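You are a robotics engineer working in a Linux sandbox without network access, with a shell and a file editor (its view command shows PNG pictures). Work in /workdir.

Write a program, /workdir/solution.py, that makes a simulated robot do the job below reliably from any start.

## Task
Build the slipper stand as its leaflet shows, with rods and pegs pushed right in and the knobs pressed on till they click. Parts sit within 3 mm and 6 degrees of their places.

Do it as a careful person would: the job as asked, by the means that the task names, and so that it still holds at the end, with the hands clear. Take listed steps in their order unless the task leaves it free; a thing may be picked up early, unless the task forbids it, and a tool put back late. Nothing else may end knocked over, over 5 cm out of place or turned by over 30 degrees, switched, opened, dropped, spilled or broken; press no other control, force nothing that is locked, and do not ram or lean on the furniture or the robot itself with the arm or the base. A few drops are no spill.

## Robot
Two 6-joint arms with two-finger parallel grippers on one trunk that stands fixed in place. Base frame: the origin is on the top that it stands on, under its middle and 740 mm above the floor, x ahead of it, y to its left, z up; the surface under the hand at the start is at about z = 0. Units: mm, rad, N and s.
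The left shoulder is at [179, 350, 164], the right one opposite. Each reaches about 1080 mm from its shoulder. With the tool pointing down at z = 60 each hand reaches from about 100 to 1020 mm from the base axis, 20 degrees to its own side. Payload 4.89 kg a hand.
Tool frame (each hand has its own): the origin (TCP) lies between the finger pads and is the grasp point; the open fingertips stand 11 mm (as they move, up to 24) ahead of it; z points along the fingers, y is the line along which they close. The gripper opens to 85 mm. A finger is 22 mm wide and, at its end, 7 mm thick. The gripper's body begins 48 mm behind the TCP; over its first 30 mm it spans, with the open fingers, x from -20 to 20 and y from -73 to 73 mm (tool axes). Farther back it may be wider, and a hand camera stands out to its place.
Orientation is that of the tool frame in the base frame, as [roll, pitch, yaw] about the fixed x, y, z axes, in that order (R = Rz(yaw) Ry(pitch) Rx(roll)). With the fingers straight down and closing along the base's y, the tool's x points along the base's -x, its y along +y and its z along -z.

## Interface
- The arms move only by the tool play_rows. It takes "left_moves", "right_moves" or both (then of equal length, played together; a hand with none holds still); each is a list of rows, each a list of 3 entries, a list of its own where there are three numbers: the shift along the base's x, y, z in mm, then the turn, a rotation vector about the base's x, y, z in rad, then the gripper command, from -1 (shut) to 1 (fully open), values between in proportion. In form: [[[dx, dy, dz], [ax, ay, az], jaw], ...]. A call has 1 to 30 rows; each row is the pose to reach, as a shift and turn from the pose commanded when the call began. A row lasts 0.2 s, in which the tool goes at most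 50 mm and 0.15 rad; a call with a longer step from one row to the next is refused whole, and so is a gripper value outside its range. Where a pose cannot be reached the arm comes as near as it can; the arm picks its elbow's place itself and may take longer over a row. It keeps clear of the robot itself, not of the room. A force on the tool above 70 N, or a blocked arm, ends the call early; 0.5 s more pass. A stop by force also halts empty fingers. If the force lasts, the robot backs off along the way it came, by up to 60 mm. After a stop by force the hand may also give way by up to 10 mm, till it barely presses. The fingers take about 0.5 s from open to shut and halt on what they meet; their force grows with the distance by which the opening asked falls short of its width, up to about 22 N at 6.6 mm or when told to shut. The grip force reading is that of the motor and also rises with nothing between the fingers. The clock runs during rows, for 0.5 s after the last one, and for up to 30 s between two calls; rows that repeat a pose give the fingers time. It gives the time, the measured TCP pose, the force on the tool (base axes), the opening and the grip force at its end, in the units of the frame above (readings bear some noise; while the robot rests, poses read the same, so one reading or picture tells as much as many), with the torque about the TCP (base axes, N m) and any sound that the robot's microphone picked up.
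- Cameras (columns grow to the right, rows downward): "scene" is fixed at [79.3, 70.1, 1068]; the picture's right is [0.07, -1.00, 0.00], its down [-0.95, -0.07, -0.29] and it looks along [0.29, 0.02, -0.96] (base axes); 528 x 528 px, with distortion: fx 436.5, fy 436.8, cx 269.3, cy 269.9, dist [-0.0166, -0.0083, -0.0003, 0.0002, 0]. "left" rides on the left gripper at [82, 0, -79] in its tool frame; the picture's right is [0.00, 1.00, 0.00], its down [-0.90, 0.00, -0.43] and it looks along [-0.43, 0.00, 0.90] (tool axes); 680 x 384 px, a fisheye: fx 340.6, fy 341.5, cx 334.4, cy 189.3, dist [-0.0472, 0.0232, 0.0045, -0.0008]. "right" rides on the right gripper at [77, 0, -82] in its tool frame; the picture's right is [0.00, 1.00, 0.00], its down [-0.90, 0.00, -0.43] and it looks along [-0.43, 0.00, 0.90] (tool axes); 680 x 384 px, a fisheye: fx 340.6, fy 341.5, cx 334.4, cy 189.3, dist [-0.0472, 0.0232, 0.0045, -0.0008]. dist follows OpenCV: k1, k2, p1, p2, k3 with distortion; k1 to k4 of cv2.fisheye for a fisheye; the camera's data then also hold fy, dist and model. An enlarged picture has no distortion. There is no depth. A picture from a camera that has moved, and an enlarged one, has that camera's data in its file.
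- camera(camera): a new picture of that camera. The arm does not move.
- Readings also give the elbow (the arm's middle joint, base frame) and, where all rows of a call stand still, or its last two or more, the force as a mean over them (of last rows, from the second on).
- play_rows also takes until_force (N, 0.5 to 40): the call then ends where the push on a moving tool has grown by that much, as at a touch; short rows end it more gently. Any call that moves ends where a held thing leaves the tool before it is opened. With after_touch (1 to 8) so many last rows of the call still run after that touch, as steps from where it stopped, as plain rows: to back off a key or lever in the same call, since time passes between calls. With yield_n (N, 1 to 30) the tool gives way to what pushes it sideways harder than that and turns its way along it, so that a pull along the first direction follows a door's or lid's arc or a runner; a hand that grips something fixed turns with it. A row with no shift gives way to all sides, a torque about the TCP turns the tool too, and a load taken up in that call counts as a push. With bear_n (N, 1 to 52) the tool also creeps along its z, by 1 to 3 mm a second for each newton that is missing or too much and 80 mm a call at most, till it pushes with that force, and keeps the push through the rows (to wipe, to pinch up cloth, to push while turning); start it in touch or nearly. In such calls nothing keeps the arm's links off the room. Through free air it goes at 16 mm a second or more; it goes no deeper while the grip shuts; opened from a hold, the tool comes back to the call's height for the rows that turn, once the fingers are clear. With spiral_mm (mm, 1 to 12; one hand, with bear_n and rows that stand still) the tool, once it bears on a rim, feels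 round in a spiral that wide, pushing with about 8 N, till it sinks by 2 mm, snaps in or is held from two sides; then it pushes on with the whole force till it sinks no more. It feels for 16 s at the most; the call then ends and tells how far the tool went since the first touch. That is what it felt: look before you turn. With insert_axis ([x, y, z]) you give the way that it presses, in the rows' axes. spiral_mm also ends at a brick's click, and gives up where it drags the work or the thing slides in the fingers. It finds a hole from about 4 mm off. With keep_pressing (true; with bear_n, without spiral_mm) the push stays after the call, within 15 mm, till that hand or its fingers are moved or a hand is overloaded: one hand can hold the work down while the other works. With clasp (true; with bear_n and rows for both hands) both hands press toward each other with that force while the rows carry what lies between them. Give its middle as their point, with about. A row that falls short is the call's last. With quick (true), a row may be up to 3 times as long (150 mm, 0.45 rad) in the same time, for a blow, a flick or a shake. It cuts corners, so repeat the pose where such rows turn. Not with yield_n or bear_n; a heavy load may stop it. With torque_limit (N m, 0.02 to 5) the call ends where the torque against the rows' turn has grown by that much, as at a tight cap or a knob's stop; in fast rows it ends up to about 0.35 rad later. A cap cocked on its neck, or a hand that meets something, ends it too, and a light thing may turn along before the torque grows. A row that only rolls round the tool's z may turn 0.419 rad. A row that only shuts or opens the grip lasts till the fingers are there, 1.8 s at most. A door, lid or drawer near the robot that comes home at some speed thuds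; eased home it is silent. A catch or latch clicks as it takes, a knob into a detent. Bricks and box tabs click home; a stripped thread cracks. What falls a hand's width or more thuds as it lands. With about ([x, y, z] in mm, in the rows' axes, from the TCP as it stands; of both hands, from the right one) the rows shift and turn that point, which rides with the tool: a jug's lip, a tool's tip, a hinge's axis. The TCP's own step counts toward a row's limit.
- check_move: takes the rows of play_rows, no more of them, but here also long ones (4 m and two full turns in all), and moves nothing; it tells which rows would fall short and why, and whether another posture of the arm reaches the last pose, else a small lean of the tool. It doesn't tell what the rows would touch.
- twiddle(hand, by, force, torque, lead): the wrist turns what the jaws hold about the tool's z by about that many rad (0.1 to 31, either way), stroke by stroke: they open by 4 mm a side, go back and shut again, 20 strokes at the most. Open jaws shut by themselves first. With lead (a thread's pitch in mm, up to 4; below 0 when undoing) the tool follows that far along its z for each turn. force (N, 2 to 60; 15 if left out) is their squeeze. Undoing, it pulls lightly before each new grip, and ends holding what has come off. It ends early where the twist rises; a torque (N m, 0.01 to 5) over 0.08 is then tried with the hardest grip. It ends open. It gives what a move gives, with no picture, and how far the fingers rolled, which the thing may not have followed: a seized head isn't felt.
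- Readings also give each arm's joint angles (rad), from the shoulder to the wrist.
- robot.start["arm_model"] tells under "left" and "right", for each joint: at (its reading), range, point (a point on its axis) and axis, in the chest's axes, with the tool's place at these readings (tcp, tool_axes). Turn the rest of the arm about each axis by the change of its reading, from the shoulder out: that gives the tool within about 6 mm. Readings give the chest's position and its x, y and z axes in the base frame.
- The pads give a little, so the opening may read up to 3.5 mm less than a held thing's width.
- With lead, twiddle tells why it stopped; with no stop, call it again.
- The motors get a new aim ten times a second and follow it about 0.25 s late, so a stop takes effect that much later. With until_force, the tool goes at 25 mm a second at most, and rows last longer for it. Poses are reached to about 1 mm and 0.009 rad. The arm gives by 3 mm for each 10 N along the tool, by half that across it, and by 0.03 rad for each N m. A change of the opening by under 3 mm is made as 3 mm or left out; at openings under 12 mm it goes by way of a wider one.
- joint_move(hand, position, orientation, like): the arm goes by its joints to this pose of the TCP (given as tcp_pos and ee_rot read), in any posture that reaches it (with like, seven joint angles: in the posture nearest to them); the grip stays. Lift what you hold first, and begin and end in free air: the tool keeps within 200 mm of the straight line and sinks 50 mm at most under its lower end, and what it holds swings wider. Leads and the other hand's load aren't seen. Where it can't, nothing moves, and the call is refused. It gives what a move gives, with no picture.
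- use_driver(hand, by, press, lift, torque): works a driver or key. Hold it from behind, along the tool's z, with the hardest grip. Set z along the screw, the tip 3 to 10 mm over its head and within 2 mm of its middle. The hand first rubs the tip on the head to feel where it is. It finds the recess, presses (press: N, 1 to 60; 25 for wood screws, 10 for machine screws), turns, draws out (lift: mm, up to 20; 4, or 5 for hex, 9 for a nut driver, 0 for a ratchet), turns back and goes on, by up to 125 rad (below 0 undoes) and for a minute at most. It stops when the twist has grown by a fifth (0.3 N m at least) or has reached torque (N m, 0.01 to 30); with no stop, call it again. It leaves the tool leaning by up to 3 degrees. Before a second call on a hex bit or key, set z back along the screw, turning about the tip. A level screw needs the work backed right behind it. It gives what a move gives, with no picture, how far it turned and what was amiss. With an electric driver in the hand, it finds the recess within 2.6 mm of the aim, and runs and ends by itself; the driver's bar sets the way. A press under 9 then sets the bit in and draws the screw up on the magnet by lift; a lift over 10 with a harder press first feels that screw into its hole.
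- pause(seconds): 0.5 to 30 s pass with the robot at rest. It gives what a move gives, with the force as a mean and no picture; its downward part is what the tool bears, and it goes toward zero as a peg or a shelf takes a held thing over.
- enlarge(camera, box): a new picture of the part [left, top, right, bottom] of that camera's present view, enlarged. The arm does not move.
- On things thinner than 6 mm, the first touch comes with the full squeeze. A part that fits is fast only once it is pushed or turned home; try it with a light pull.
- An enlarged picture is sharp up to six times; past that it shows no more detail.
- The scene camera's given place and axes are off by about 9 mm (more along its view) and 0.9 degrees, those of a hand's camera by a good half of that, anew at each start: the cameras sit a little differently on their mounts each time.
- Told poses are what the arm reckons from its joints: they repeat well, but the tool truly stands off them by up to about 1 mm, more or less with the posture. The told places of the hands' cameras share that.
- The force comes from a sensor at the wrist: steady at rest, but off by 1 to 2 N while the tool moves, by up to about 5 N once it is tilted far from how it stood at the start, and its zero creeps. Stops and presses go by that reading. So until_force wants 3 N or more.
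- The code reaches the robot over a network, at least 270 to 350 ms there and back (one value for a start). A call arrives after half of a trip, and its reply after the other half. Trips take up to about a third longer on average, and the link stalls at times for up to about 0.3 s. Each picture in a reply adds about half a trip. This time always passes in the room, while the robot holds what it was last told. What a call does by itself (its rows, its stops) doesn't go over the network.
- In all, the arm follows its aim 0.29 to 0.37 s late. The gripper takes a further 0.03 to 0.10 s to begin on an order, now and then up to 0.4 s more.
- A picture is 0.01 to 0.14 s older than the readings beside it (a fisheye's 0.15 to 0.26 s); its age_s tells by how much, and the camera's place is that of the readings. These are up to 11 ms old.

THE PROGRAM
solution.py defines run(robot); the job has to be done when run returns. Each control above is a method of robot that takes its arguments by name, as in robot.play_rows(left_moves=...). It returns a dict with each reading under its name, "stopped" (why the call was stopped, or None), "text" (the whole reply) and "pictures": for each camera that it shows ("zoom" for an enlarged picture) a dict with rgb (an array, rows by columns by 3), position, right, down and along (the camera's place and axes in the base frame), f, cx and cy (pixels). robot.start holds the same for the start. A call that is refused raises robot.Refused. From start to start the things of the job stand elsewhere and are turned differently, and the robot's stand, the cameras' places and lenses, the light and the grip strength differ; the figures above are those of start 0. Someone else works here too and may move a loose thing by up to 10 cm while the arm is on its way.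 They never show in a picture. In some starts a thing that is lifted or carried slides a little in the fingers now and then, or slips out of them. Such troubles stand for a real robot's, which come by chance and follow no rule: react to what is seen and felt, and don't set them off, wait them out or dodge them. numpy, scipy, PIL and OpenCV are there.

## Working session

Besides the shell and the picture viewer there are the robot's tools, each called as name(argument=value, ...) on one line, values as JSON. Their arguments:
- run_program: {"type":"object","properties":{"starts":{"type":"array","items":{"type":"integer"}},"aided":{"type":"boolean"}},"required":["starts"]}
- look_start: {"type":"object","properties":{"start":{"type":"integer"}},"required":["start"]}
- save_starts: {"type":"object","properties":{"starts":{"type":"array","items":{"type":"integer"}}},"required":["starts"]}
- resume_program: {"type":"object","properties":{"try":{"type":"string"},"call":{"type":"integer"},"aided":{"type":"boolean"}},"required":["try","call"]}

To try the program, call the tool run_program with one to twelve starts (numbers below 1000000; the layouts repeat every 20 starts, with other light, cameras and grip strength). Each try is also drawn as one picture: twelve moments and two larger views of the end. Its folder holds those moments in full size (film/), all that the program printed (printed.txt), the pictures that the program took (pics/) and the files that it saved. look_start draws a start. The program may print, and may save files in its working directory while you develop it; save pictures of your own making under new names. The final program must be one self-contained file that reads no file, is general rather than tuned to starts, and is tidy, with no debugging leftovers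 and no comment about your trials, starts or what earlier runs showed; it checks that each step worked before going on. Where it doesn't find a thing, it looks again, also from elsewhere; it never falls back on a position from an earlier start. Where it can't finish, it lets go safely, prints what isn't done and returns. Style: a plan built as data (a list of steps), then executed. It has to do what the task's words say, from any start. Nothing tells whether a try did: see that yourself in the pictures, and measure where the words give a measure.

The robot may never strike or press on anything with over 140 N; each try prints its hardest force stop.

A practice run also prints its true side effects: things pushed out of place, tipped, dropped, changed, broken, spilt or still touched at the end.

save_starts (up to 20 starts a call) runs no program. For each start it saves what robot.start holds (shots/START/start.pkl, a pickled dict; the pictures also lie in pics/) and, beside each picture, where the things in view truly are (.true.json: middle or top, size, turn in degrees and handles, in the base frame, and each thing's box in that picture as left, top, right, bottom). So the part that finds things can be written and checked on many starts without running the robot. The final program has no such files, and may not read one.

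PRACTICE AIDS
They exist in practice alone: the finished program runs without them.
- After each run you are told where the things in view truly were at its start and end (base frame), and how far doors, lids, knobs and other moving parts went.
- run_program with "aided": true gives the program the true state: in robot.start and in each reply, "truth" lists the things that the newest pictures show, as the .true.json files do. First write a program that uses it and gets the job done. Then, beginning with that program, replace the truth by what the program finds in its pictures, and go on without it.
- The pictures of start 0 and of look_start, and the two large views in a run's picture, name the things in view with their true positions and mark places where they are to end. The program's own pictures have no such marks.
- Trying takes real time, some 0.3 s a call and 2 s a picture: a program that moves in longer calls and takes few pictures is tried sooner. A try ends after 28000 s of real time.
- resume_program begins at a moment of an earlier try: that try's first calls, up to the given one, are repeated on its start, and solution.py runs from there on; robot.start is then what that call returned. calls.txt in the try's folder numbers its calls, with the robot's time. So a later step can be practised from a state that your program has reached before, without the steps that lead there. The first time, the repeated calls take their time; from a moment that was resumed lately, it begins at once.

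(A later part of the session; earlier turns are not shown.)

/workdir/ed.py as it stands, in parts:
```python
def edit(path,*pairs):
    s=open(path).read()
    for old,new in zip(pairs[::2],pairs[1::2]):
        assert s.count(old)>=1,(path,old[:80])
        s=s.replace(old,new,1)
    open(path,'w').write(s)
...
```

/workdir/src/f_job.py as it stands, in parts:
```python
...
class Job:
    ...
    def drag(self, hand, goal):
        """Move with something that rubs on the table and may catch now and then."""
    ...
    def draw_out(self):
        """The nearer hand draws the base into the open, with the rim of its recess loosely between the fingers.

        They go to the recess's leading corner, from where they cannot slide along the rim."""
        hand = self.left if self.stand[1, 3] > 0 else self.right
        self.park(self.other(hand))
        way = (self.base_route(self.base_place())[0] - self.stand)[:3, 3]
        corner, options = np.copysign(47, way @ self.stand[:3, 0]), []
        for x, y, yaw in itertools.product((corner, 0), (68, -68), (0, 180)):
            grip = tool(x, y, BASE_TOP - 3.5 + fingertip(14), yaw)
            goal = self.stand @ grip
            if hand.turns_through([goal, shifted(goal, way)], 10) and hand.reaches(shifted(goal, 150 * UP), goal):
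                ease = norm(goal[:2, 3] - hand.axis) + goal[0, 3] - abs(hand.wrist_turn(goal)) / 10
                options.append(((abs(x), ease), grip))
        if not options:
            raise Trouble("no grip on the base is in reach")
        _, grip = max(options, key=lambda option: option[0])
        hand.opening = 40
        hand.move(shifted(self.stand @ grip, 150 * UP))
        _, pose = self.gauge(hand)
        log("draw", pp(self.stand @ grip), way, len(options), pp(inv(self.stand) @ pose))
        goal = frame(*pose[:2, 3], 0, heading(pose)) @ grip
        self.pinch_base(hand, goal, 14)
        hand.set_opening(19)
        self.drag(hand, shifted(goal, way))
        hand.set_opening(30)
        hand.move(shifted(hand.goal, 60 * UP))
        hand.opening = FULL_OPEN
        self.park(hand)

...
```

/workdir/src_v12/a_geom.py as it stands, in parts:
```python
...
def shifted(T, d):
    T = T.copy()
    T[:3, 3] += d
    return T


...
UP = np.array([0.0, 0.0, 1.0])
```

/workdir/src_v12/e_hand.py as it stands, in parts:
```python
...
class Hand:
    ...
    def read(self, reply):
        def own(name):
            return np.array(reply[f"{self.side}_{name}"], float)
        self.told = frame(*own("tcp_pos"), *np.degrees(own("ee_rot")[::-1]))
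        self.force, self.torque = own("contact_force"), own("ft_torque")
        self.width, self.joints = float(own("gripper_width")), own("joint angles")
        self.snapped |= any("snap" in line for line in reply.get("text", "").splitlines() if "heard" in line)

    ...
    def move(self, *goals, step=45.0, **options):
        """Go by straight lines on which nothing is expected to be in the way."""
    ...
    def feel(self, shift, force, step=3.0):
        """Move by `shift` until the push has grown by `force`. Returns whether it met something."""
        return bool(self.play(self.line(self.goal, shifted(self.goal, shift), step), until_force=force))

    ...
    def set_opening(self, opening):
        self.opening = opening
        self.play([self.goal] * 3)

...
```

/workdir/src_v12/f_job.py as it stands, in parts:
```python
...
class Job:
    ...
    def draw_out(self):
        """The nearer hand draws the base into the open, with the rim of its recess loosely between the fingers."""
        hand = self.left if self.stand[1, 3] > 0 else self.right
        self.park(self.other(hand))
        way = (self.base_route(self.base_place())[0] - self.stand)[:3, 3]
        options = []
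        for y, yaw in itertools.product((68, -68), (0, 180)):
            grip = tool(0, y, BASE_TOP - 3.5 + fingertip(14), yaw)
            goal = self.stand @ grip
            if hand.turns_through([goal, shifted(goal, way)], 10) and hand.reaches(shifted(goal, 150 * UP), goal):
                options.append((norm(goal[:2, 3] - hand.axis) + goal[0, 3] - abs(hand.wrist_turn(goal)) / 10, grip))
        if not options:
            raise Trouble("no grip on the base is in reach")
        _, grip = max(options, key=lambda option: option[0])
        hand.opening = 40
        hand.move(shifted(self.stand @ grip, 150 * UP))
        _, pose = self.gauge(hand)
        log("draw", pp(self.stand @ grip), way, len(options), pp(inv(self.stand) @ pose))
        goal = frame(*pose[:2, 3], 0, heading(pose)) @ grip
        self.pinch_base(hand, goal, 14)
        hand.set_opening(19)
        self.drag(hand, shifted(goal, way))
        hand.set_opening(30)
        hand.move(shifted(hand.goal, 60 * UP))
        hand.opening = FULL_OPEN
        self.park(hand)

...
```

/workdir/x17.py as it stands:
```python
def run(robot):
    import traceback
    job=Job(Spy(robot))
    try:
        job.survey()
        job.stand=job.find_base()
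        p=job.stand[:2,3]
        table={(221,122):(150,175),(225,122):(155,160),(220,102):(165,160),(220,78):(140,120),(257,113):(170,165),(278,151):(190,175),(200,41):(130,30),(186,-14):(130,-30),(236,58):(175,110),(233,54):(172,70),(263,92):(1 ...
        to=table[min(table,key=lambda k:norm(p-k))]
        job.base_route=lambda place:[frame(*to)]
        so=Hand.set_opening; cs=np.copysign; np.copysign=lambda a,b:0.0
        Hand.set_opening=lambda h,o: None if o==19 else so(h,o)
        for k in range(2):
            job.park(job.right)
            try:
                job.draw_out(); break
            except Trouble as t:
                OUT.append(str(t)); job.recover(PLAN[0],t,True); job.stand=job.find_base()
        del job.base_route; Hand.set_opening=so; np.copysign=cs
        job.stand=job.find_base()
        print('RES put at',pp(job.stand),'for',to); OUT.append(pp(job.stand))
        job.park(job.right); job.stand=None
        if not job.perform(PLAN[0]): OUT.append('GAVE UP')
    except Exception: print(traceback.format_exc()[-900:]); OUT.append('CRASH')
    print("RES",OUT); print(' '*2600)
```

```bash
cd /workdir && for d in runs/088_start*; do echo "== $d"; grep -E "RES|draw|base, label|force" $d/printed.txt | cut -c1-200 | head -14; done
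```

```text
== runs/088_start14
draw (247.7 -27.5 44.3|y-101.4 p0.0 r-180.0) [-51. -16.   0.] 6 (5.9 7.5 8.4|y-0.0 p0.1 r-0.1)
   #22 r n4 {'until_force': 6} [253.5, -34.5, 44.6] F [-0.5, -0.6, 0.2] M [0.09, -0.07, 0.0] w 40.0 
   #24 r n5 {'until_force': 25} [205.3, -50.6, 45.0] F [7.8, 2.8, 2.0] M [-0.15, 0.0, -0.34] w 14.3 
RES put at (135.0 -32.0 0.0|y-101.4 p0.0 r0.0) for (130, -30)
=== step 0 base, label to the front
draw (211.0 0.6 44.3|y-101.4 p0.0 r-180.0) [144.  34.   0.] 4 (3.7 6.4 8.4|y-0.6 p0.1 r-0.1)
   #45 r n4 {'until_force': 6} [217.1, -4.9, 44.1] F [-0.4, 0.2, 0.5] M [-0.03, -0.05, 0.01] w 39.7 
   #48 r n13 {'until_force': 25} [358.1, 28.3, 43.3] F [-9.6, -3.1, 2.1] M [-0.04, 0.08, -0.02] w 20.5 
   #74 r n4 {'until_force': 6} [304.9, 88.7, 43.0] F [-0.7, 0.6, 1.3] M [-0.09, -0.07, 0.01] w 22.0 
   #76 r n2 {'until_force': 25} [292.8, 92.4, 43.1] F [7.0, -1.7, 0.3] M [0.04, 0.15, 0.72] w 17.7 
   #79 r n3 {'until_force': 25} [268.1, 97.2, 43.0] F [0.5, -2.4, 0.7] M [0.01, 0.06, -0.77] w 17.7 
   #81 r n2 {'until_force': 25} [244.2, 98.2, 42.8] F [-0.8, -0.1, 1.1] M [0.05, 0.18, -0.59] w 19.5 
   #83 r n3 {'until_force': 25} [267.5, 98.3, 42.9] F [-8.2, 0.0, 0.9] M [-0.01, 0.17, -0.91] w 22.3 
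   #86 r n1 {'until_force': 25} [268.1, 98.1, 42.9] F [-7.9, -0.6, 1.1] M [-0.12, 0.02, -0.99] w 24.5 
== runs/088_start15
draw (320.4 99.2 44.3|y82.1 p0.0 r180.0) [-83.02  56.43   0.  ] 8 (-8.4 0.7 5.0|y-0.7 p0.1 r0.2)
   #24 l n4 {'until_force': 6} [322.5, 106.7, 43.7] F [-0.4, 0.1, 0.5] M [-0.02, -0.07, 0.01] w 40.4 
   #26 l n9 {'until_force': 25} [241.4, 162.0, 45.6] F [3.5, -3.0, 9.0] M [0.14, -0.13, 0.36] w 14.4 
RES put at (171.0 160.6 0.0|y-97.9 p0.0 r0.0) for (170, 165)
=== step 0 base, label to the front
draw (231.9 104.6 44.3|y82.1 p0.0 r180.0) [179.98 -43.83   0.  ] 8 (-9.2 -1.1 4.7|y0.2 p0.1 r0.3)
   #49 l n4 {'until_force': 6} [232.0, 113.9, 44.2] F [-0.1, 0.1, 0.5] M [-0.03, -0.01, 0.01] w 40.0 
   #52 l n16 {'until_force': 25} [410.5, 70.7, 44.0] F [-4.7, 0.6, 0.9] M [0.07, 0.06, 0.04] w 19.6 
   #77 r n4 {'until_force': 6} [346.5, 25.7, 43.0] F [0.3, 0.1, 0.4] M [0.0, 0.04, 0.02] w 22.0 
   #79 r n2 {'until_force': 25} [356.4, 22.1, 42.9] F [-6.7, 4.9, 0.4] M [-0.05, 0.0, 0.63] w 17.6 
   #82 r n2 {'until_force': 25} [349.2, 21.7, 42.8] F [0.3, 0.3, 1.0] M [-0.03, 0.12, 0.84] w 18.8 
   #84 r n1 {'until_force': 25} [351.4, 20.8, 42.6] F [-7.9, 2.7, 1.0] M [0.0, 0.04, 0.78] w 20.8 
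   #87 r n1 {'until_force': 25} [352.1, 20.8, 42.5] F [-8.5, -1.5, 3.0] M [-0.03, 0.22, 0.88] w 22.0 
   #90 r n1 {'until_force': 25} [354.1, 20.6, 42.5] F [-8.2, 1.0, 2.2] M [-0.34, 0.38, 0.93] w 22.8 
== runs/088_start16
draw (290.7 126.5 44.3|y83.8 p0.0 r180.0) [-68.08  26.14   0.  ] 8 (20.8 1.7 -3.7|y0.3 p0.3 r0.0)
   #24 l n4 {'until_force': 6} [290.5, 106.4, 44.8] F [0.1, 0.1, 0.4] M [-0.04, 0.03, -0.01] w 40.5 
   #29 l n9 {'until_force': 15} [289.9, 106.7, 94.3] F [0.2, 0.4, -0.3] M [-0.05, 0.03, -0.01] w 8.0 
   #30 l n20 {'until_force': 15} [290.1, 106.4, 212.3] F [-0.1, 0.3, -0.4] M [-0.02, -0.02, -0.02] w 8.0 
   #31 l n3 {'until_force': 15} [290.0, 106.6, 230.1] F [0.3, -0.6, -0.3] M [0.1, 0.07, -0.03] w 8.0 
draw (213.0 164.7 44.3|y87.3 p0.0 r180.0) [ 9.92 -7.86  0.  ] 8 (19.5 0.3 -4.0|y1.2 p0.1 r0.1)
   #47 l n4 {'until_force': 6} [212.4, 146.9, 44.2] F [0.3, -0.4, 0.3] M [0.05, 0.05, 0.01] w 40.0 
   #49 l n2 {'until_force': 25} [221.4, 139.7, 42.7] F [-4.6, 3.3, -0.2] M [-0.13, 0.17, -0.29] w 14.0 
RES put at (157.1 161.9 0.0|y-92.7 p0.0 r0.0) for (155, 160)
=== step 0 base, label to the front
draw (222.8 111.7 44.3|y87.3 p0.0 r180.0) [187.9  -38.34   0.  ] 8 (18.6 -0.4 -3.5|y0.7 p-0.1 r0.2)
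   #72 l n4 {'until_force': 6} [221.7, 93.9, 46.8] F [0.3, -0.1, 0.9] M [0.05, 0.08, -0.01] w 40.5 stopped in row 4 (left hand): TOUCH
base, label to the front: the fingers do not get round the base's wall
   #76 l n9 {'until_force': 15} [221.6, 93.9, 96.4] F [0.4, -0.4, -0.1] M [0.05, 0.05, -0.02] w 48.5 
== runs/088_start19
draw (309.6 211.7 44.3|y148.4 p0.0 r180.0) [-84.01  21.21   0.  ] 6 (8.4 -3.0 5.3|y0.4 p0.3 r-0.0)
   #22 l n4 {'until_force': 6} [314.7, 205.1, 45.8] F [-1.0, 0.5, 4.8] M [0.04, 0.12, -0.02] w 39.9 
   #27 l n9 {'until_force': 15} [314.7, 205.0, 94.5] F [0.0, -0.3, 0.2] M [0.05, 0.01, -0.01] w 8.0 
   #28 l n20 {'until_force': 15} [314.2, 205.2, 211.8] F [0.1, -0.2, -0.5] M [0.02, 0.02, 0.0] w 8.0 
   #29 l n3 {'until_force': 15} [314.2, 205.0, 230.4] F [-0.2, -0.2, -0.6] M [0.03, -0.02, 0.0] w 8.0 
draw (231.8 240.8 44.3|y150.2 p0.0 r180.0) [-8.01 -6.79  0.  ] 6 (8.0 -1.2 5.5|y-1.2 p0.3 r0.0)
   #43 l n4 {'until_force': 6} [239.1, 235.1, 44.0] F [0.2, -0.2, -0.2] M [0.02, 0.03, 0.0] w 39.9 
   #45 l n1 {'until_force': 25} [232.2, 229.6, 44.4] F [4.1, 3.2, -0.1] M [0.07, 0.06, 0.14] w 14.0 
RES put at (188.0 173.8 0.0|y-29.8 p0.0 r0.0) for (190, 175)
=== step 0 base, label to the front
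draw (262.6 211.4 44.3|y150.2 p0.0 r180.0) [106.   -54.39   0.  ] 4 (10.6 -2.0 5.7|y-0.9 p0.1 r0.1)
   #63 l n4 {'until_force': 6} [271.4, 203.8, 44.5] F [0.0, -0.8, -0.1] M [0.11, 0.01, 0.0] w 39.9 
   #66 l n10 {'until_force': 25} [277.7, 200.3, 44.7] F [0.2, -0.1, -0.4] M [0.02, 0.03, -0.01] w 18.9 stops so far: 1, the hardest at 70 N / stopped in row 2 (left hand): the force on the tool passed
   #68 l n10 {'until_force': 25} [308.5, 183.6, 43.9] F [-0.1, -0.3, 0.2] M [0.04, 0.0, 0.0] w 18.9 stops so far: 1, the hardest at 70 N / stopped in row 5 (left hand): TOUCH
== runs/088_start2
draw (261.5 54.3 44.3|y99.5 p0.0 r180.0) [-64.42 -13.05   0.  ] 6 (1.1 8.3 0.3|y0.1 p-0.0 r0.5)
   #22 l n4 {'until_force': 6} [269.9, 54.6, 44.1] F [0.4, -0.7, 0.0] M [0.1, 0.07, -0.01] w 39.7 
   #24 l n6 {'until_force': 25} [207.8, 41.9, 44.2] F [7.9, -0.3, -0.3] M [0.29, -0.11, -0.02] w 14.0 
RES put at (135.2 30.0 0.0|y-80.5 p0.0 r0.0) for (130, 30)
=== step 0 base, label to the front
draw (210.0 -5.1 44.3|y99.5 p0.0 r180.0) [240.89   7.19   0.  ] 4 (-0.1 9.0 0.9|y0.1 p0.1 r0.5)
   #50 l n4 {'until_force': 6} [219.0, -3.2, 44.5] F [-0.1, 0.1, 0.2] M [-0.01, -0.01, 0.01] w 40.0 
   #53 l n20 {'until_force': 25} [446.3, 3.7, 43.8] F [-10.0, 0.3, 2.4] M [0.0, 0.1, 0.3] w 20.8 
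   #54 l n1 {'until_force': 25} [457.1, 3.8, 43.0] F [-7.6, -0.3, 0.0] M [0.01, 0.08, 0.28] w 20.5 
   #80 r n4 {'until_force': 6} [411.4, -60.5, 42.7] F [-0.3, 0.3, 0.9] M [-0.04, -0.04, 0.01] w 21.9 
   #82 r n2 {'until_force': 25} [398.4, -49.8, 42.8] F [6.3, -3.6, 0.1] M [-0.02, 0.18, -0.39] w 17.6 
   #85 r n3 {'until_force': 25} [423.2, -30.1, 42.2] F [0.5, 0.9, 0.1] M [0.02, -0.09, -0.93] w 19.7 
   #87 r n4 {'until_force': 25} [441.3, -5.0, 42.7] F [1.4, -0.7, 0.1] M [0.11, -0.27, -0.83] w 24.8 
   #89 r n4 {'until_force': 25} [450.5, 25.8, 42.7] F [0.1, 0.8, 0.2] M [-0.1, 0.12, -0.85] w 24.8 
== runs/088_start5
draw (278.3 94.3 44.3|y106.5 p0.0 r180.0) [-73.13  45.08   0.  ] 6 (2.3 9.8 -7.5|y-0.6 p-0.2 r0.4)
   #22 l n4 {'until_force': 6} [288.3, 94.2, 44.4] F [0.1, -0.6, -0.3] M [0.07, 0.0, 0.0] w 39.9 
   #27 l n9 {'until_force': 15} [288.3, 94.3, 94.4] F [0.0, 0.2, -0.4] M [-0.03, -0.02, 0.0] w 8.0 
   #28 l n20 {'until_force': 15} [288.0, 94.2, 211.9] F [-0.3, -0.3, -0.1] M [0.02, -0.04, -0.01] w 8.0 
   #29 l n3 {'until_force': 15} [288.3, 94.1, 229.8] F [-0.2, 0.0, -0.1] M [0.0, -0.04, 0.0] w 8.0 
draw (355.7 72.2 44.3|y108.3 p0.0 r180.0) [-151.13   69.08    0.  ] 6 (1.8 10.9 -7.3|y0.2 p-0.5 r0.5)
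   #43 l n4 {'until_force': 6} [366.1, 74.3, 44.4] F [0.1, -0.1, 0.5] M [0.02, 0.0, 0.0] w 39.9 
   #45 l n14 {'until_force': 25} [218.9, 142.0, 45.7] F [7.9, -4.8, 1.9] M [-0.06, -0.14, 0.5] w 14.7 
RES put at (149.1 110.9 0.0|y-68.2 p0.0 r0.0) for (140, 120)
=== step 0 base, label to the front
draw (231.7 90.5 44.3|y111.8 p0.0 r180.0) [153.91 -36.62   0.  ] 6 (2.8 9.7 -7.3|y-0.6 p-0.5 r0.6)
   #66 l n4 {'until_force': 6} [240.8, 90.3, 44.1] F [-0.6, 0.3, -0.1] M [-0.05, -0.1, 0.0] w 40.3 
   #69 l n14 {'until_force': 25} [313.6, 73.4, 44.1] F [0.5, 0.0, -0.4] M [0.01, 0.06, 0.0] w 18.9 stopped in row 8 (left hand): TOUCH
   #71 l n8 {'until_force': 25} [326.3, 70.7, 43.4] F [0.1, 0.3, -0.2] M [-0.06, -0.01, -0.01] w 18.9 stopped in row 3 (left hand): TOUCH
== runs/088_start6
draw (239.5 24.7 44.3|y-167.8 p0.0 r-180.0) [-60.08  68.86   0.  ] 8 (2.4 -11.2 -1.7|y-0.2 p-0.0 r0.1)
   #24 l n4 {'until_force': 6} [234.7, 35.2, 43.8] F [-0.4, -0.1, 0.7] M [0.0, -0.05, 0.02] w 39.6 
   #26 l n8 {'until_force': 25} [176.1, 102.0, 45.2] F [3.3, -4.8, 2.7] M [-0.1, -0.32, -0.31] w 14.4 
RES put at (167.1 157.1 0.0|y-169.5 p0.0 r0.0) for (165, 160)
=== step 0 base, label to the front
draw (229.4 98.6 44.3|y-167.8 p0.0 r-180.0) [153.96 -69.57   0.  ] 6 (3.5 -13.1 -0.9|y-0.7 p-0.0 r0.2)
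   #49 l n4 {'until_force': 6} [222.8, 109.7, 44.6] F [0.4, 0.1, 0.8] M [-0.03, 0.04, 0.03] w 40.0 
   #52 l n15 {'until_force': 25} [260.2, 92.4, 44.0] F [0.4, 0.1, 0.1] M [-0.01, 0.04, 0.02] w 18.9 stopped in row 5 (left hand): TOUCH
   #54 l n11 {'until_force': 25} [277.9, 84.3, 43.8] F [0.4, 0.0, -0.1] M [0.0, 0.05, 0.02] w 18.9 stopped in row 3 (left hand): TOUCH
   #56 l n9 {'until_force': 25} [299.3, 74.6, 43.3] F [-0.2, -0.1, -0.1] M [0.0, -0.03, 0.01] w 18.9 stopped in row 4 (left hand): TOUCH
   #58 l n8 {'until_force': 25} [374.1, 41.4, 44.1] F [-8.5, 3.2, 2.4] M [0.07, 0.12, 0.17] w 19.6 
   #86 r n4 {'until_force': 6} [396.9, 120.7, 42.7] F [-0.4, -0.1, 0.6] M [0.01, -0.04, 0.01] w 22.0 
   #88 r n2 {'until_force': 25} [413.6, 111.9, 42.7] F [-7.6, 2.3, 0.1] M [0.28, 0.02, -0.45] w 17.6 
   #91 r n3 {'until_force': 25} [418.0, 80.7, 42.4] F [-1.2, 0.0, 1.4] M [0.07, 0.2, 0.62] w 18.5 
== runs/088_start7
draw (245.7 42.2 44.3|y155.4 p0.0 r180.0) [-79.  46.   0.] 6 (10.0 -10.5 -5.7|y0.1 p-0.0 r-0.5)
   #22 l n4 {'until_force': 6} [250.8, 28.4, 44.4] F [0.0, -0.5, -0.1] M [0.04, 0.02, -0.03] w 40.1 
   #24 l n8 {'until_force': 25} [173.8, 72.8, 45.0] F [7.3, -4.6, 1.3] M [0.08, -0.04, -0.65] w 14.4 
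RES put at (200.0 142.0 0.0|y-26.3 p0.0 r0.0) for (195, 150)
=== step 0 base, label to the front
draw (212.0 60.2 44.3|y153.7 p0.0 r180.0) [116. -50.   0.] 5 (9.7 -9.8 -5.6|y0.1 p-0.0 r-0.5)
   #44 l n4 {'until_force': 6} [216.3, 47.1, 44.1] F [0.0, -0.1, 0.3] M [0.02, 0.05, -0.03] w 40.5 
   #47 l n11 {'until_force': 25} [253.0, 32.1, 44.2] F [0.1, 0.0, -0.4] M [0.01, 0.04, -0.03] w 18.8 stopped in row 5 (left hand): TOUCH
   #49 l n8 {'until_force': 25} [330.3, -1.9, 42.6] F [-5.7, 3.2, -0.6] M [0.0, 0.23, 0.52] w 19.9 
   #75 r n4 {'until_force': 6} [387.8, 54.9, 43.1] F [-0.1, 0.2, 0.3] M [-0.04, 0.0, 0.02] w 22.0 
   #77 r n3 {'until_force': 25} [401.1, 65.5, 42.4] F [3.6, 2.5, -0.1] M [-0.27, -0.02, 0.07] w 17.7 stopped in row 3 (right hand): TOUCH
   #79 r n1 {'until_force': 25} [407.7, 71.2, 42.4] F [-7.5, -5.4, 1.6] M [-0.31, 0.1, 0.51] w 17.7 
   #82 r n3 {'until_force': 25} [410.9, 101.4, 42.3] F [-3.0, -0.5, 0.9] M [-0.27, 0.17, -0.81] w 17.7 
   #84 r n3 {'until_force': 25} [404.1, 130.2, 42.1] F [-0.2, 1.8, -0.2] M [0.4, -0.15, -0.82] w 19.2 
== runs/088_start8
draw (282.6 32.0 44.3|y-159.0 p0.0 r-180.0) [-73.25  54.51   0.  ] 8 (-0.9 2.5 0.5|y-0.5 p0.4 r-0.2)
   #24 l n4 {'until_force': 6} [283.5, 30.4, 44.8] F [0.3, 0.7, 1.1] M [-0.1, 0.02, 0.01] w 40.0 
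   #26 l n8 {'until_force': 25} [212.4, 82.8, 45.5] F [3.8, -2.5, 4.5] M [-0.11, -0.39, -0.52] w 14.5 
RES put at (190.3 151.5 0.0|y-160.8 p0.0 r0.0) for (185, 150)
=== step 0 base, label to the front
draw (257.0 102.7 44.3|y-160.8 p0.0 r-180.0) [165.87 -42.75   0.  ] 6 (1.0 2.3 0.5|y0.0 p0.4 r-0.3)
   #49 l n4 {'until_force': 6} [256.9, 100.0, 44.7] F [-0.1, 0.2, 1.8] M [-0.09, -0.03, -0.01] w 40.0 
   #52 l n15 {'until_force': 25} [271.5, 96.9, 44.2] F [0.3, 0.5, 0.0] M [-0.09, 0.01, 0.0] w 18.9 stopped in row 3 (left hand): TOUCH
   #54 l n14 {'until_force': 25} [420.3, 58.5, 43.9] F [-7.7, 2.2, 0.6] M [-0.04, 0.02, 0.13] w 19.6 
   #82 r n4 {'until_force': 6} [253.8, 62.0, 42.8] F [-0.2, 0.8, 0.5] M [-0.12, -0.03, 0.01] w 22.3 
   #84 r n2 {'until_force': 25} [265.5, 68.5, 42.5] F [-8.0, -4.8, 2.6] M [-0.16, -0.08, -0.06] w 17.7 
   #87 r n3 {'until_force': 25} [260.4, 103.2, 42.0] F [0.2, 2.7, -0.4] M [-0.16, -0.25, 0.66] w 18.4 
   #89 r n3 {'until_force': 25} [262.2, 136.3, 41.9] F [2.2, 3.9, -0.5] M [0.39, -0.3, 0.97] w 19.6 
   #91 r n3 {'until_force': 25} [277.8, 164.7, 41.9] F [0.6, 1.1, 1.3] M [-0.28, -0.1, 1.0] w 21.6 
== runs/088_start9
draw (270.6 168.3 44.3|y137.9 p0.0 r180.0) [-70.01  42.21   0.  ] 6 (-5.4 -0.9 5.2|y-0.2 p-0.2 r-0.0)
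   #22 l n4 {'until_force': 6} [266.1, 170.8, 44.2] F [0.7, 0.3, -0.1] M [-0.05, 0.09, 0.02] w 40.0 
   #24 l n7 {'until_force': 25} [198.3, 212.1, 45.1] F [5.2, -2.2, 3.4] M [-0.19, -0.35, 0.38] w 14.5 
RES put at (155.0 155.8 0.0|y-40.3 p0.0 r0.0) for (155, 160)
=== step 0 base, label to the front
draw (234.8 177.2 44.3|y139.7 p0.0 r180.0) [114.   -48.39   0.  ] 5 (-4.9 -0.6 4.9|y-1.3 p-0.4 r0.1)
   #44 l n4 {'until_force': 6} [230.6, 178.2, 44.3] F [0.5, 0.2, 0.4] M [-0.03, 0.06, 0.01] w 40.0 
   #47 l n11 {'until_force': 25} [316.2, 142.4, 44.5] F [1.4, 0.2, 0.4] M [-0.03, 0.14, -0.01] w 19.1 stopped in row 10 (left hand): TOUCH
   #49 l n3 {'until_force': 25} [331.2, 136.6, 44.8] F [5.3, 1.9, -0.3] M [-0.05, 0.1, -0.07] w 19.6 stopped in row 3 (left hand): TOUCH
   #51 l n2 {'until_force': 25} [342.7, 130.2, 43.1] F [-7.8, 3.6, 0.8] M [-0.01, 0.18, -0.15] w 19.1 
   #77 r n4 {'until_force': 6} [314.2, 52.8, 42.5] F [-0.1, -0.2, 0.0] M [0.02, 0.0, 0.01] w 21.6 
   #79 r n3 {'until_force': 25} [324.8, 32.0, 42.8] F [-4.5, 5.6, -0.7] M [0.32, -0.16, -0.13] w 17.7 
   #82 r n3 {'until_force': 25} [298.8, 16.6, 42.8] F [-1.9, 0.0, 0.7] M [0.46, -0.13, 0.91] w 18.4 
   #84 r n3 {'until_force': 25} [266.5, 12.9, 42.5] F [-2.4, 2.1, -0.6] M [-0.21, 0.29, 0.8] w 20.5 
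```

```bash
cd /workdir && for d in runs/08[1-5]_start*; do echo "== $d $(grep -c 'set_opening(19)' $d/solution.py)"; grep -E "^draw|^RES|^base, label|force': 25" $d/printed.txt | awk '/^draw/{n=0} {n++; if(n<=5 || /^RES|^base/) print}' | grep -vE "w (17\.[5-9]|2[0-9]\.)" | cut -c1-170 | head -9; done 2>/dev/null | head -190
```

```text
== runs/081_start15 0
RES 2 [-0.73  0.67  0.  ] step (253.0 107.8 0.0|y82.1 p0.0 r0.0) (247.0 111.8 0.0|y83.8 p0.0 r0.0)
RES 0 [ 0.73 -0.67  0.  ] step (247.0 111.8 0.0|y83.8 p0.0 r0.0) (267.0 95.8 0.0|y89.1 p0.0 r0.0)
   #48 l n6 {'until_force': 25} [192.2, 164.4, 43.4] F [5.2, -5.8, 2.3] M [0.02, -0.13, 0.05] w 0.0 
RES 0 [-0.73  0.67  0.  ] drag (267.0 95.8 0.0|y89.1 p0.0 r0.0) (245.0 105.8 0.0|y90.8 p0.0 r0.0)
   #58 l n6 {'until_force': 25} [314.3, 75.0, 42.4] F [0.4, -1.0, 0.9] M [0.07, -0.06, 0.02] w 0.0 stopped in row 5 (left hand): TOUCH
RES 0 [ 0.9 -0.4  0. ] drag (245.0 105.8 0.0|y90.8 p0.0 r0.0) (277.0 99.8 0.0|y94.3 p0.0 r0.0)
RES 0 [-0.9  0.4  0. ] bear (277.0 99.8 0.0|y94.3 p0.0 r0.0) (239.0 107.8 0.0|y92.5 p0.0 r0.0)
RES 0 [ 0.73 -0.67  0.  ] bear (239.0 107.8 0.0|y92.5 p0.0 r0.0) (239.0 107.8 0.0|y92.5 p0.0 r0.0)
== runs/082_start15 0
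   #16 l n9 {'until_force': 25} [105.5, 172.4, 44.1] F [7.6, -3.8, 1.9] M [-0.23, -0.08, -0.28] w 14.0 
RES put at (171.0 160.6 0.0|y82.1 p0.0 r0.0) for (170, 165)
base, label to the front: the base is too near the robot to be looked at
   #37 l n13 {'until_force': 25} [240.4, 150.2, 43.1] F [7.2, -1.7, 0.1] M [-0.07, -0.12, -0.04] w 14.0 stopped in row 2 (left hand): TOUCH
   #39 l n13 {'until_force': 25} [252.8, 146.5, 42.6] F [4.9, -1.5, 0.1] M [0.02, -0.02, 0.04] w 14.0 stopped in row 3 (left hand): TOUCH
base, label to the front: the base does not slide
base, label to the front: the base is not to be seen
base, label to the front: the base is too near the robot to be looked at
base, label to the front: the base does not slide
== runs/082_start16 0
   #16 l n5 {'until_force': 25} [105.2, 156.8, 44.0] F [7.6, -1.2, 1.2] M [-0.03, -0.14, 0.01] w 14.0 
RES put at (173.1 148.9 0.0|y83.8 p0.0 r0.0) for (170, 150)
base, label to the front: the base is too near the robot to be looked at
   #41 l n12 {'until_force': 25} [256.1, 138.3, 42.4] F [2.8, -1.3, -0.1] M [0.05, 0.11, 0.0] w 14.0 stops so far: 1, the hardest at 70 N / stopped in row 3 (left hand): 
   #43 l n10 {'until_force': 25} [344.9, 119.0, 42.4] F [6.5, -1.0, 0.1] M [0.09, -0.02, -0.02] w 14.0 stops so far: 1, the hardest at 70 N / stopped in row 9 (left hand)
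== runs/082_start19 0
   #16 l n7 {'until_force': 25} [161.4, 116.7, 43.5] F [6.1, -3.8, 0.0] M [0.02, 0.02, -0.55] w 14.3 
RES put at (198.0 170.8 0.0|y146.7 p0.0 r0.0) for (195, 175)
base, label to the front: the base is not to be seen
base, label to the front: the base is not to be seen
base, label to the front: the base is not to be seen
base, label to the front: the base is not to be seen
base, label to the front: the base is not to be seen
base, label to the front: the base is not to be seen
== runs/082_start5 0
   #16 l n6 {'until_force': 25} [96.5, 98.8, 43.3] F [4.5, -3.8, 6.0] M [-0.2, -0.27, -0.51] w 14.7 
RES put at (157.1 108.9 0.0|y103.0 p0.0 r0.0) for (160, 120)
== runs/082_start6 0
   #16 l n7 {'until_force': 25} [169.0, 207.7, 43.5] F [4.6, -4.1, 1.5] M [-0.23, 0.23, 0.42] w 14.4 left hand out of reach, approached as far as the arm can: row 7 (row 
   #18 l n2 {'until_force': 25} [168.8, 207.9, 43.5] F [3.7, -4.2, 0.2] M [0.01, 0.09, 0.2] w 14.0 left hand out of reach, approached as far as the arm can: row 1 (row 1:
   #20 l n1 {'until_force': 25} [168.8, 207.8, 43.5] F [-0.6, -0.6, 1.2] M [0.1, -0.14, 0.28] w 14.0 left hand out of reach, approached as far as the arm can: row 1 (row 
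   #22 l n1 {'until_force': 25} [168.7, 207.9, 43.5] F [2.2, -3.5, 0.2] M [-0.06, -0.17, 0.28] w 14.0 left hand out of reach, approached as far as the arm can: row 1 (row
   #38 l n3 {'until_force': 25} [166.6, 207.2, 42.9] F [3.1, -5.5, 0.0] M [-0.05, -0.15, 0.37] w 14.0 left hand out of reach, approached as far as the arm can: row 3 (row
RES put at (184.1 129.1 0.0|y12.2 p0.0 r0.0) for (175, 150)
base, label to the front: the base is too near the robot to be looked at
base, label to the front: the fingers do not get round the base's wall
== runs/082_start9 0
   #16 l n6 {'until_force': 25} [126.7, 97.7, 43.1] F [7.1, -3.4, -0.6] M [-0.28, -0.13, -0.65] w 14.5 
RES put at (171.0 145.8 0.0|y136.2 p0.0 r0.0) for (170, 150)
base, label to the front: the base is too near the robot to be looked at
base, label to the front: the base is not between the fingers
base, label to the front: the base is too near the robot to be looked at
base, label to the front: the base does not slide
base, label to the front: the base is too near the robot to be looked at
base, label to the front: the base does not slide
base, label to the front: the base is too near the robot to be looked at
== runs/083_start14 0
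draw (247.7 -27.5 44.3|y-101.4 p0.0 r-180.0) [-31. -16.   0.] 3
   #20 r n3 {'until_force': 25} [219.1, -42.8, 45.0] F [5.9, 3.3, 1.4] M [0.03, -0.11, -0.24] w 14.3 
RES put at (147.0 -28.0 0.0|y-101.4 p0.0 r0.0) for (150, -30)
draw (213.7 -41.5 44.3|y-101.4 p0.0 r-180.0) [132.  30.   0.] 2
   #39 r n12 {'until_force': 25} [218.1, -41.1, 44.9] F [5.9, -1.6, -0.3] M [0.21, -0.3, -0.14] w 13.9 stopped in row 2 (right hand): TOUCH
   #41 r n11 {'until_force': 25} [264.9, -31.2, 43.6] F [4.6, -0.1, -0.6] M [0.12, -0.21, -0.23] w 13.9 stopped in row 5 (right hand): TOUCH
   #43 r n7 {'until_force': 25} [327.3, -16.9, 42.8] F [6.1, 0.4, -0.4] M [0.0, -0.02, -0.13] w 13.9 stopped in row 7 (right hand): TOUCH
   #45 r n2 {'until_force': 25} [342.9, -12.4, 43.0] F [-7.4, -2.7, -0.2] M [0.02, 0.14, 0.22] w 13.9 
RES ['(147.0 -28.0 0.0|y-101.4 p0.0 r0.0)']
== runs/083_start15 0
draw (320.4 100.4 44.3|y82.1 p0.0 r180.0) [-83.01  55.21   0.  ] 4
   #21 l n9 {'until_force': 25} [240.2, 153.6, 45.6] F [7.1, -4.0, 2.0] M [-0.06, -0.34, 0.14] w 14.0 
RES put at (171.0 157.8 0.0|y-96.2 p0.0 r0.0) for (170, 165)
draw (238.6 150.5 44.3|y83.8 p0.0 r180.0) [179.99 -40.92   0.  ] 4
   #41 l n16 {'until_force': 25} [264.3, 145.2, 43.0] F [5.3, -1.1, 0.1] M [0.04, -0.24, 0.09] w 14.0 stopped in row 4 (left hand): TOUCH
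   #43 l n14 {'until_force': 25} [266.8, 144.8, 42.7] F [3.0, -1.0, -0.1] M [0.05, -0.12, -0.02] w 14.0 stopped in row 2 (left hand): TOUCH
   #45 l n13 {'until_force': 25} [359.0, 123.2, 42.8] F [5.8, -0.9, 0.2] M [-0.07, -0.12, -0.02] w 14.0 stopped in row 9 (left hand): TOUCH
   #47 l n6 {'until_force': 25} [362.4, 122.8, 43.0] F [6.8, -1.8, 0.0] M [-0.1, -0.07, -0.05] w 14.0 stopped in row 2 (left hand): TOUCH
base, label to the front: the base does not slide
== runs/083_start16 0
draw (288.7 124.5 44.3|y83.8 p0.0 r180.0) [-61.08  43.14   0.  ] 4
   #21 l n7 {'until_force': 25} [229.9, 166.6, 45.2] F [7.7, -5.5, 1.1] M [0.0, -0.09, 0.36] w 14.5 
RES put at (163.1 171.9 0.0|y-96.2 p0.0 r0.0) for (160, 175)
draw (230.7 164.5 44.3|y83.8 p0.0 r180.0) [171.92 -48.86   0.  ] 4
   #41 l n15 {'until_force': 25} [235.7, 163.7, 43.2] F [5.8, -1.6, 0.1] M [0.17, -0.1, -0.02] w 14.0 stopped in row 2 (left hand): TOUCH
   #43 l n15 {'until_force': 25} [251.3, 159.3, 42.6] F [6.2, -1.6, -0.3] M [0.08, 0.04, 0.03] w 14.0 stopped in row 3 (left hand): TOUCH
   #45 l n14 {'until_force': 25} [253.7, 159.1, 42.5] F [7.1, -0.2, -0.1] M [-0.06, -0.02, 0.02] w 14.0 stopped in row 2 (left hand): TOUCH
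   #47 l n13 {'until_force': 25} [257.6, 158.4, 42.5] F [7.8, -1.5, 0.0] M [0.08, 0.05, 0.08] w 14.0 stopped in row 2 (left hand): TOUCH
base, label to the front: the base does not slide
== runs/083_start19 0
draw (309.6 212.5 44.3|y148.4 p0.0 r180.0) [-79.02  20.43   0.  ] 3
   #20 l n7 {'until_force': 25} [233.4, 232.2, 45.0] F [7.2, -0.9, 3.6] M [-0.07, -0.4, 0.74] w 14.3 
RES put at (200.0 172.6 0.0|y-29.8 p0.0 r0.0) for (195, 175)
draw (166.2 111.6 44.3|y150.2 p0.0 r180.0) [ 93.99 -48.79   0.  ] 2
   #38 l n9 {'until_force': 25} [168.8, 110.8, 44.1] F [3.6, -3.1, -0.2] M [0.02, -0.08, -0.21] w 14.0 stopped in row 2 (left hand): TOUCH
   #40 l n9 {'until_force': 25} [170.8, 109.8, 43.8] F [4.1, -3.1, 0.0] M [0.01, -0.02, -0.04] w 14.0 stopped in row 2 (left hand): TOUCH
   #42 l n9 {'until_force': 25} [176.8, 106.5, 43.1] F [2.9, -2.6, -0.4] M [0.01, -0.09, -0.17] w 14.0 stopped in row 2 (left hand): TOUCH
   #44 l n8 {'until_force': 25} [258.3, 63.8, 41.9] F [-3.7, 2.0, -0.7] M [0.04, -0.01, 0.5] w 14.3 
RES ['(200.0 172.6 0.0|y-29.8 p0.0 r0.0)']
== runs/083_start2 0
draw (260.6 55.1 44.3|y99.5 p0.0 r180.0) [-33.51 -13.83   0.  ] 3
   #20 l n4 {'until_force': 25} [229.8, 42.0, 45.4] F [7.5, 1.7, -0.3] M [0.01, -0.01, 0.04] w 14.0 
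RES put at (157.5 29.8 0.0|y-80.5 p0.0 r0.0) for (160, 30)
draw (224.9 41.0 44.3|y97.8 p0.0 r180.0) [227.49   4.17   0.  ] 2
   #41 l n19 {'until_force': 25} [449.6, 45.0, 43.4] F [-10.8, 1.2, 3.8] M [-0.08, 0.16, -0.15] w 14.0 
   #69 r n3 {'until_force': 25} [369.7, -56.5, 43.1] F [7.0, -2.5, -0.1] M [-0.06, -0.14, -0.59] w 18.4 
RES ['(157.5 29.8 0.0|y-80.5 p0.0 r0.0)']
== runs/083_start6 0
draw (239.5 24.7 44.3|y-167.8 p0.0 r-180.0) [-50.08  58.86   0.  ] 4
draw (239.5 26.7 44.3|y-167.8 p0.0 r-180.0) [-50.08  56.86   0.  ] 4
RES put at (225.1 91.1 0.0|y-167.8 p0.0 r0.0) for (175, 150)
RES ['the base is not between the fingers', 'the base is not between the fingers', '(225.1 91.1 0.0|y-167.8 p0.0 r0.0)']
== runs/083_start9 0
draw (270.6 168.3 44.3|y137.9 p0.0 r180.0) [-55.01  32.21   0.  ] 3
   #20 l n6 {'until_force': 25} [218.6, 199.1, 45.0] F [7.4, -3.6, 0.4] M [-0.15, -0.25, 0.65] w 14.5 
RES put at (171.0 143.8 0.0|y-40.3 p0.0 r0.0) for (170, 150)
draw (215.0 195.6 44.3|y139.7 p0.0 r180.0) [ 98.   -36.39   0.  ] 2
   #38 l n9 {'until_force': 25} [222.6, 193.5, 44.1] F [6.4, -2.2, 0.0] M [0.05, 0.14, 0.23] w 14.0 stopped in row 2 (left hand): TOUCH
   #40 l n9 {'until_force': 25} [228.5, 191.1, 43.2] F [5.6, -0.7, -0.2] M [-0.2, -0.25, 0.16] w 14.0 stopped in row 2 (left hand): TOUCH
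   #42 l n8 {'until_force': 25} [238.0, 187.4, 42.4] F [1.9, 1.1, -0.5] M [-0.23, -0.05, 0.07] w 14.0 stops so far: 1, the hardest at 70 N / stopped in row 2 (left hand):
   #44 l n7 {'until_force': 25} [244.0, 185.4, 42.3] F [2.3, 0.3, 0.7] M [0.04, 0.14, 0.12] w 14.0 stops so far: 2, the hardest at 70 N / stopped in row 2 (left hand): th
base, label to the front: the base does not slide
== runs/084_start15 0
   #15 l n7 {'until_force': 25} [348.9, 90.3, 43.5] F [4.6, 0.2, -0.1] M [-0.12, -0.08, 0.03] w 14.0 stopped in row 4 (left hand): TOUCH
   #17 l n4 {'until_force': 25} [391.7, 78.6, 43.4] F [-6.4, 0.9, 0.4] M [0.08, -0.12, -0.01] w 14.0 
   #18 l n7 {'until_force': 25} [325.5, 97.4, 43.9] F [5.2, -3.2, 0.1] M [0.07, -0.15, -0.12] w 14.0 
   #20 l n6 {'until_force': 25} [356.5, 88.2, 43.5] F [5.1, -2.3, 0.0] M [-0.01, -0.02, 0.07] w 14.0 stopped in row 4 (left hand): TOUCH
   #22 l n4 {'until_force': 25} [390.4, 78.9, 43.3] F [-8.2, 2.4, 0.5] M [0.07, 0.11, 0.04] w 14.0 
RES 44.3 0 [(1, np.float64(43.4)), (0, np.float64(43.9)), (1, np.float64(43.3)), (0, np.float64(43.4))] (255.0 107.8 0.0|y-97.9 p0.0 r0.0) (255.0 107.8 0.0|y-97.9 p0.0 r0
RES 45.5 0 [(3, np.float64(44.1)), (0, np.float64(44.5)), (0, np.float64(44.0)), (0, np.float64(44.2))] (255.0 107.8 0.0|y-97.9 p0.0 r0.0) (253.0 111.8 0.0|y-97.9 p0.0 r0
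RES 44.3 19 [(0, np.float64(43.5)), (0, np.float64(45.8)), (0, np.float64(43.4)), (0, np.float64(45.2))] (253.0 111.8 0.0|y-97.9 p0.0 r0.0) (257.0 107.8 0.0|y-97.9 p0.0 r
RES 44.3 12 [(0, np.float64(43.1)), (0, np.float64(44.0)), (0, np.float64(42.7)), (0, np.float64(43.7))] (257.0 107.8 0.0|y-97.9 p0.0 r0.0) (257.0 111.8 0.0|y-97.9 p0.0 r
== runs/084_start16 0
   #15 l n7 {'until_force': 25} [359.1, 106.3, 42.8] F [-5.0, 1.9, 0.1] M [0.05, 0.07, -0.3] w 14.0 
   #17 l n6 {'until_force': 25} [292.0, 125.5, 43.6] F [5.3, -2.1, 0.2] M [0.0, -0.03, 0.18] w 14.0 
   #18 l n7 {'until_force': 25} [312.4, 119.7, 42.6] F [4.6, -1.0, 0.0] M [0.06, -0.08, 0.12] w 14.0 stopped in row 4 (left hand): TOUCH
   #20 l n5 {'until_force': 25} [315.5, 119.1, 42.6] F [7.4, -1.4, -0.1] M [0.01, 0.01, -0.01] w 14.0 stopped in row 2 (left hand): TOUCH
   #22 l n4 {'until_force': 25} [359.1, 106.0, 42.7] F [-4.7, 1.2, 0.2] M [-0.02, 0.04, -0.13] w 14.0 
RES 44.3 0 [(0, np.float64(42.8)), (0, np.float64(43.6)), (2, np.float64(42.7)), (0, np.float64(43.3))] (223.1 132.9 0.0|y-96.2 p0.0 r0.0) (227.1 134.9 0.0|y-96.2 p0.0 r0
RES 45.5 0 [(0, np.float64(43.7)), (0, np.float64(45.2)), (2, np.float64(43.7)), (0, np.float64(44.4))] (227.1 134.9 0.0|y-96.2 p0.0 r0.0) (229.1 134.9 0.0|y-96.2 p0.0 r0
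RES 44.3 19 [(0, np.float64(43.7)), (0, np.float64(44.9)), (0, np.float64(43.6)), (0, np.float64(45.3))] (229.1 134.9 0.0|y-96.2 p0.0 r0.0) (235.1 130.9 0.0|y-92.7 p0.0 r
RES 44.3 12 [(2, np.float64(42.8)), (0, np.float64(43.1)), (1, np.float64(42.5)), (0, np.float64(43.3))] (235.1 130.9 0.0|y-92.7 p0.0 r0.0) (237.1 132.9 0.0|y-92.7 p0.0 r
== runs/085_start15 1
draw (320.4 98.4 44.3|y82.1 p0.0 r180.0) [-83.01  57.21   0.  ] 4 (-9.2 0.4 5.0|y-0.7 p0.0 r0.2)
RES put at (173.0 125.8 0.0|y-84.0 p0.0 r0.0) for (170, 165)
draw (240.6 132.9 44.3|y96.0 p0.0 r180.0) [177.99  -8.92   0.  ] 4 (-10.4 1.7 4.6|y-0.7 p-0.1 r0.2)
   #76 r n1 {'until_force': 25} [349.3, 21.8, 43.3] F [1.1, 1.5, 1.1] M [-0.1, 0.23, 0.73] w 18.0 
   #78 r n1 {'until_force': 25} [351.3, 21.0, 43.2] F [-8.4, 1.3, 2.3] M [-0.1, 0.32, 0.72] w 18.8 
RES ['(173.0 125.8 0.0|y-84.0 p0.0 r0.0)']
== runs/085_start16 1
draw (290.7 126.5 44.3|y83.8 p0.0 r180.0) [-68.08  26.14   0.  ] 4 (21.4 1.5 -3.9|y0.3 p0.2 r0.1)
   #23 l n7 {'until_force': 25} [221.7, 131.6, 44.0] F [0.0, 0.2, 0.6] M [-0.02, -0.02, -0.02] w 19.2 
RES put at (203.1 137.9 0.0|y-96.2 p0.0 r0.0) for (155, 160)
draw (270.7 130.5 44.3|y83.8 p0.0 r180.0) [131.92 -14.86   0.  ] 4 (19.6 1.5 -4.1|y0.5 p0.2 r0.1)
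   #73 r n3 {'until_force': 25} [315.8, 216.5, 42.4] F [4.5, -3.1, 0.0] M [0.05, -0.18, 0.53] w 18.8 
RES ['(203.1 137.9 0.0|y-96.2 p0.0 r0.0)']
== runs/085_start19 1
draw (309.6 210.7 44.3|y148.4 p0.0 r180.0) [-84.01  22.21   0.  ] 3 (8.0 -2.1 5.0|y0.4 p0.3 r-0.0)
   #22 l n8 {'until_force': 25} [233.1, 226.0, 47.7] F [5.1, -3.1, 9.4] M [-0.05, 0.1, 0.07] w 19.2 
RES put at (256.0 144.8 0.0|y-22.8 p0.0 r0.0) for (190, 175)
   #57 r n3 {'until_force': 25} [389.9, 112.5, 42.7] F [-0.9, 2.2, 0.2] M [-0.04, -0.01, -0.82] w 18.9 
RES ['(256.0 144.8 0.0|y-22.8 p0.0 r0.0)']
== runs/085_start2 1
draw (260.6 55.1 44.3|y99.5 p0.0 r180.0) [-63.51 -13.83   0.  ] 3 (2.0 9.1 0.5|y0.1 p0.1 r0.5)
RES put at (140.5 32.2 0.0|y-80.5 p0.0 r0.0) for (130, 30)
draw (207.5 43.4 44.3|y99.5 p0.0 r180.0) [234.63   5.12   0.  ] 2 (-0.5 8.0 0.5|y0.4 p0.0 r0.5)
   #76 r n2 {'until_force': 25} [373.7, -54.1, 43.0] F [5.5, 3.7, -0.1] M [0.12, -0.07, -0.61] w 18.1 
RES ['(140.5 32.2 0.0|y-80.5 p0.0 r0.0)']
== runs/085_start5 1
draw (278.3 96.3 44.3|y106.5 p0.0 r180.0) [-73.13  43.08   0.  ] 3 (3.8 9.5 -7.3|y-0.5 p-0.4 r0.6)
draw (345.4 70.2 44.3|y103.0 p0.0 r180.0) [-139.13   65.08    0.  ] 3 (1.4 11.2 -7.6|y0.5 p-0.2 r0.4)
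RES put at (175.1 66.9 0.0|y-57.8 p0.0 r0.0) for (140, 120)
   #72 r n10 {'until_force': 25} [345.5, -8.0, 41.7] F [-7.0, 0.1, 0.5] M [0.13, 0.14, 0.65] w 19.1 
   #75 r n3 {'until_force': 25} [322.8, -18.9, 41.9] F [-1.7, -2.3, 1.3] M [0.11, 0.51, 1.06] w 19.5 
RES ['the base is not between the fingers', '(175.1 66.9 0.0|y-57.8 p0.0 r0.0)']
== runs/085_start6 1
draw (238.5 24.7 44.3|y-167.8 p0.0 r-180.0) [-59.08  68.86   0.  ] 4 (1.4 -11.1 -1.7|y-0.2 p0.1 r0.1)
RES put at (200.1 157.1 0.0|y-1.9 p0.0 r0.0) for (165, 160)
draw (197.8 89.2 44.3|y178.1 p0.0 r180.0) [121.96 -71.57   0.  ] 4 (-5.2 10.7 -1.3|y0.6 p0.1 r-0.3)
   #45 l n12 {'until_force': 25} [280.2, 48.8, 43.9] F [0.0, -0.1, 0.1] M [-0.01, -0.03, 0.01] w 18.9 stopped in row 10 (left hand): TOUCH
   #47 l n4 {'until_force': 25} [313.6, 29.6, 44.1] F [-7.0, 4.5, 1.2] M [0.01, 0.07, 0.15] w 19.6 
   #80 r n3 {'until_force': 25} [413.9, 57.5, 42.4] F [-0.1, -0.1, 0.3] M [0.05, 0.08, 0.81] w 18.9 
RES ['(200.1 157.1 0.0|y-1.9 p0.0 r0.0)']
== runs/085_start9 1
draw (270.6 168.3 44.3|y137.9 p0.0 r180.0) [-70.01  42.21   0.  ] 3 (-5.5 -1.0 5.3|y-0.2 p-0.2 r0.0)
   #22 l n7 {'until_force': 25} [198.4, 211.9, 45.6] F [6.9, -5.6, 2.3] M [-0.02, 0.04, 0.11] w 18.9 
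RES put at (203.0 121.8 0.0|y-33.3 p0.0 r0.0) for (155, 160)
RES ['(203.0 121.8 0.0|y-33.3 p0.0 r0.0)']
```

```bash
cd /workdir && cp -r src src_v13 && cp src_v12/f_job.py src/f_job.py && python - <<'E'
from ed import *
edit(J,'''        hand.set_opening(19)
        self.drag(hand, shifted(goal, way))
        hand.set_opening(30)
''','''        hand.move(shifted(goal, 5 * UP))
        self.drag(hand, shifted(goal, way + 5 * UP))
        hand.feel(-3 * UP, 6)
        hand.set_opening(30)
''','''"""The nearer hand draws the base into the open, with the rim of its recess loosely between the fingers."""''',
'''"""The nearer hand pinches the rim of the base's recess, lifts that side a little and draws it into the open."""''')
s=open('x17.py').read()
s=s.replace("; cs=np.copysign; np.copysign=lambda a,b:0.0","").replace("; np.copysign=cs","")
open('x17.py','w').write(s)
E
X=x17.py ./mk.sh 0 0 3
```

```text
(no output)
```

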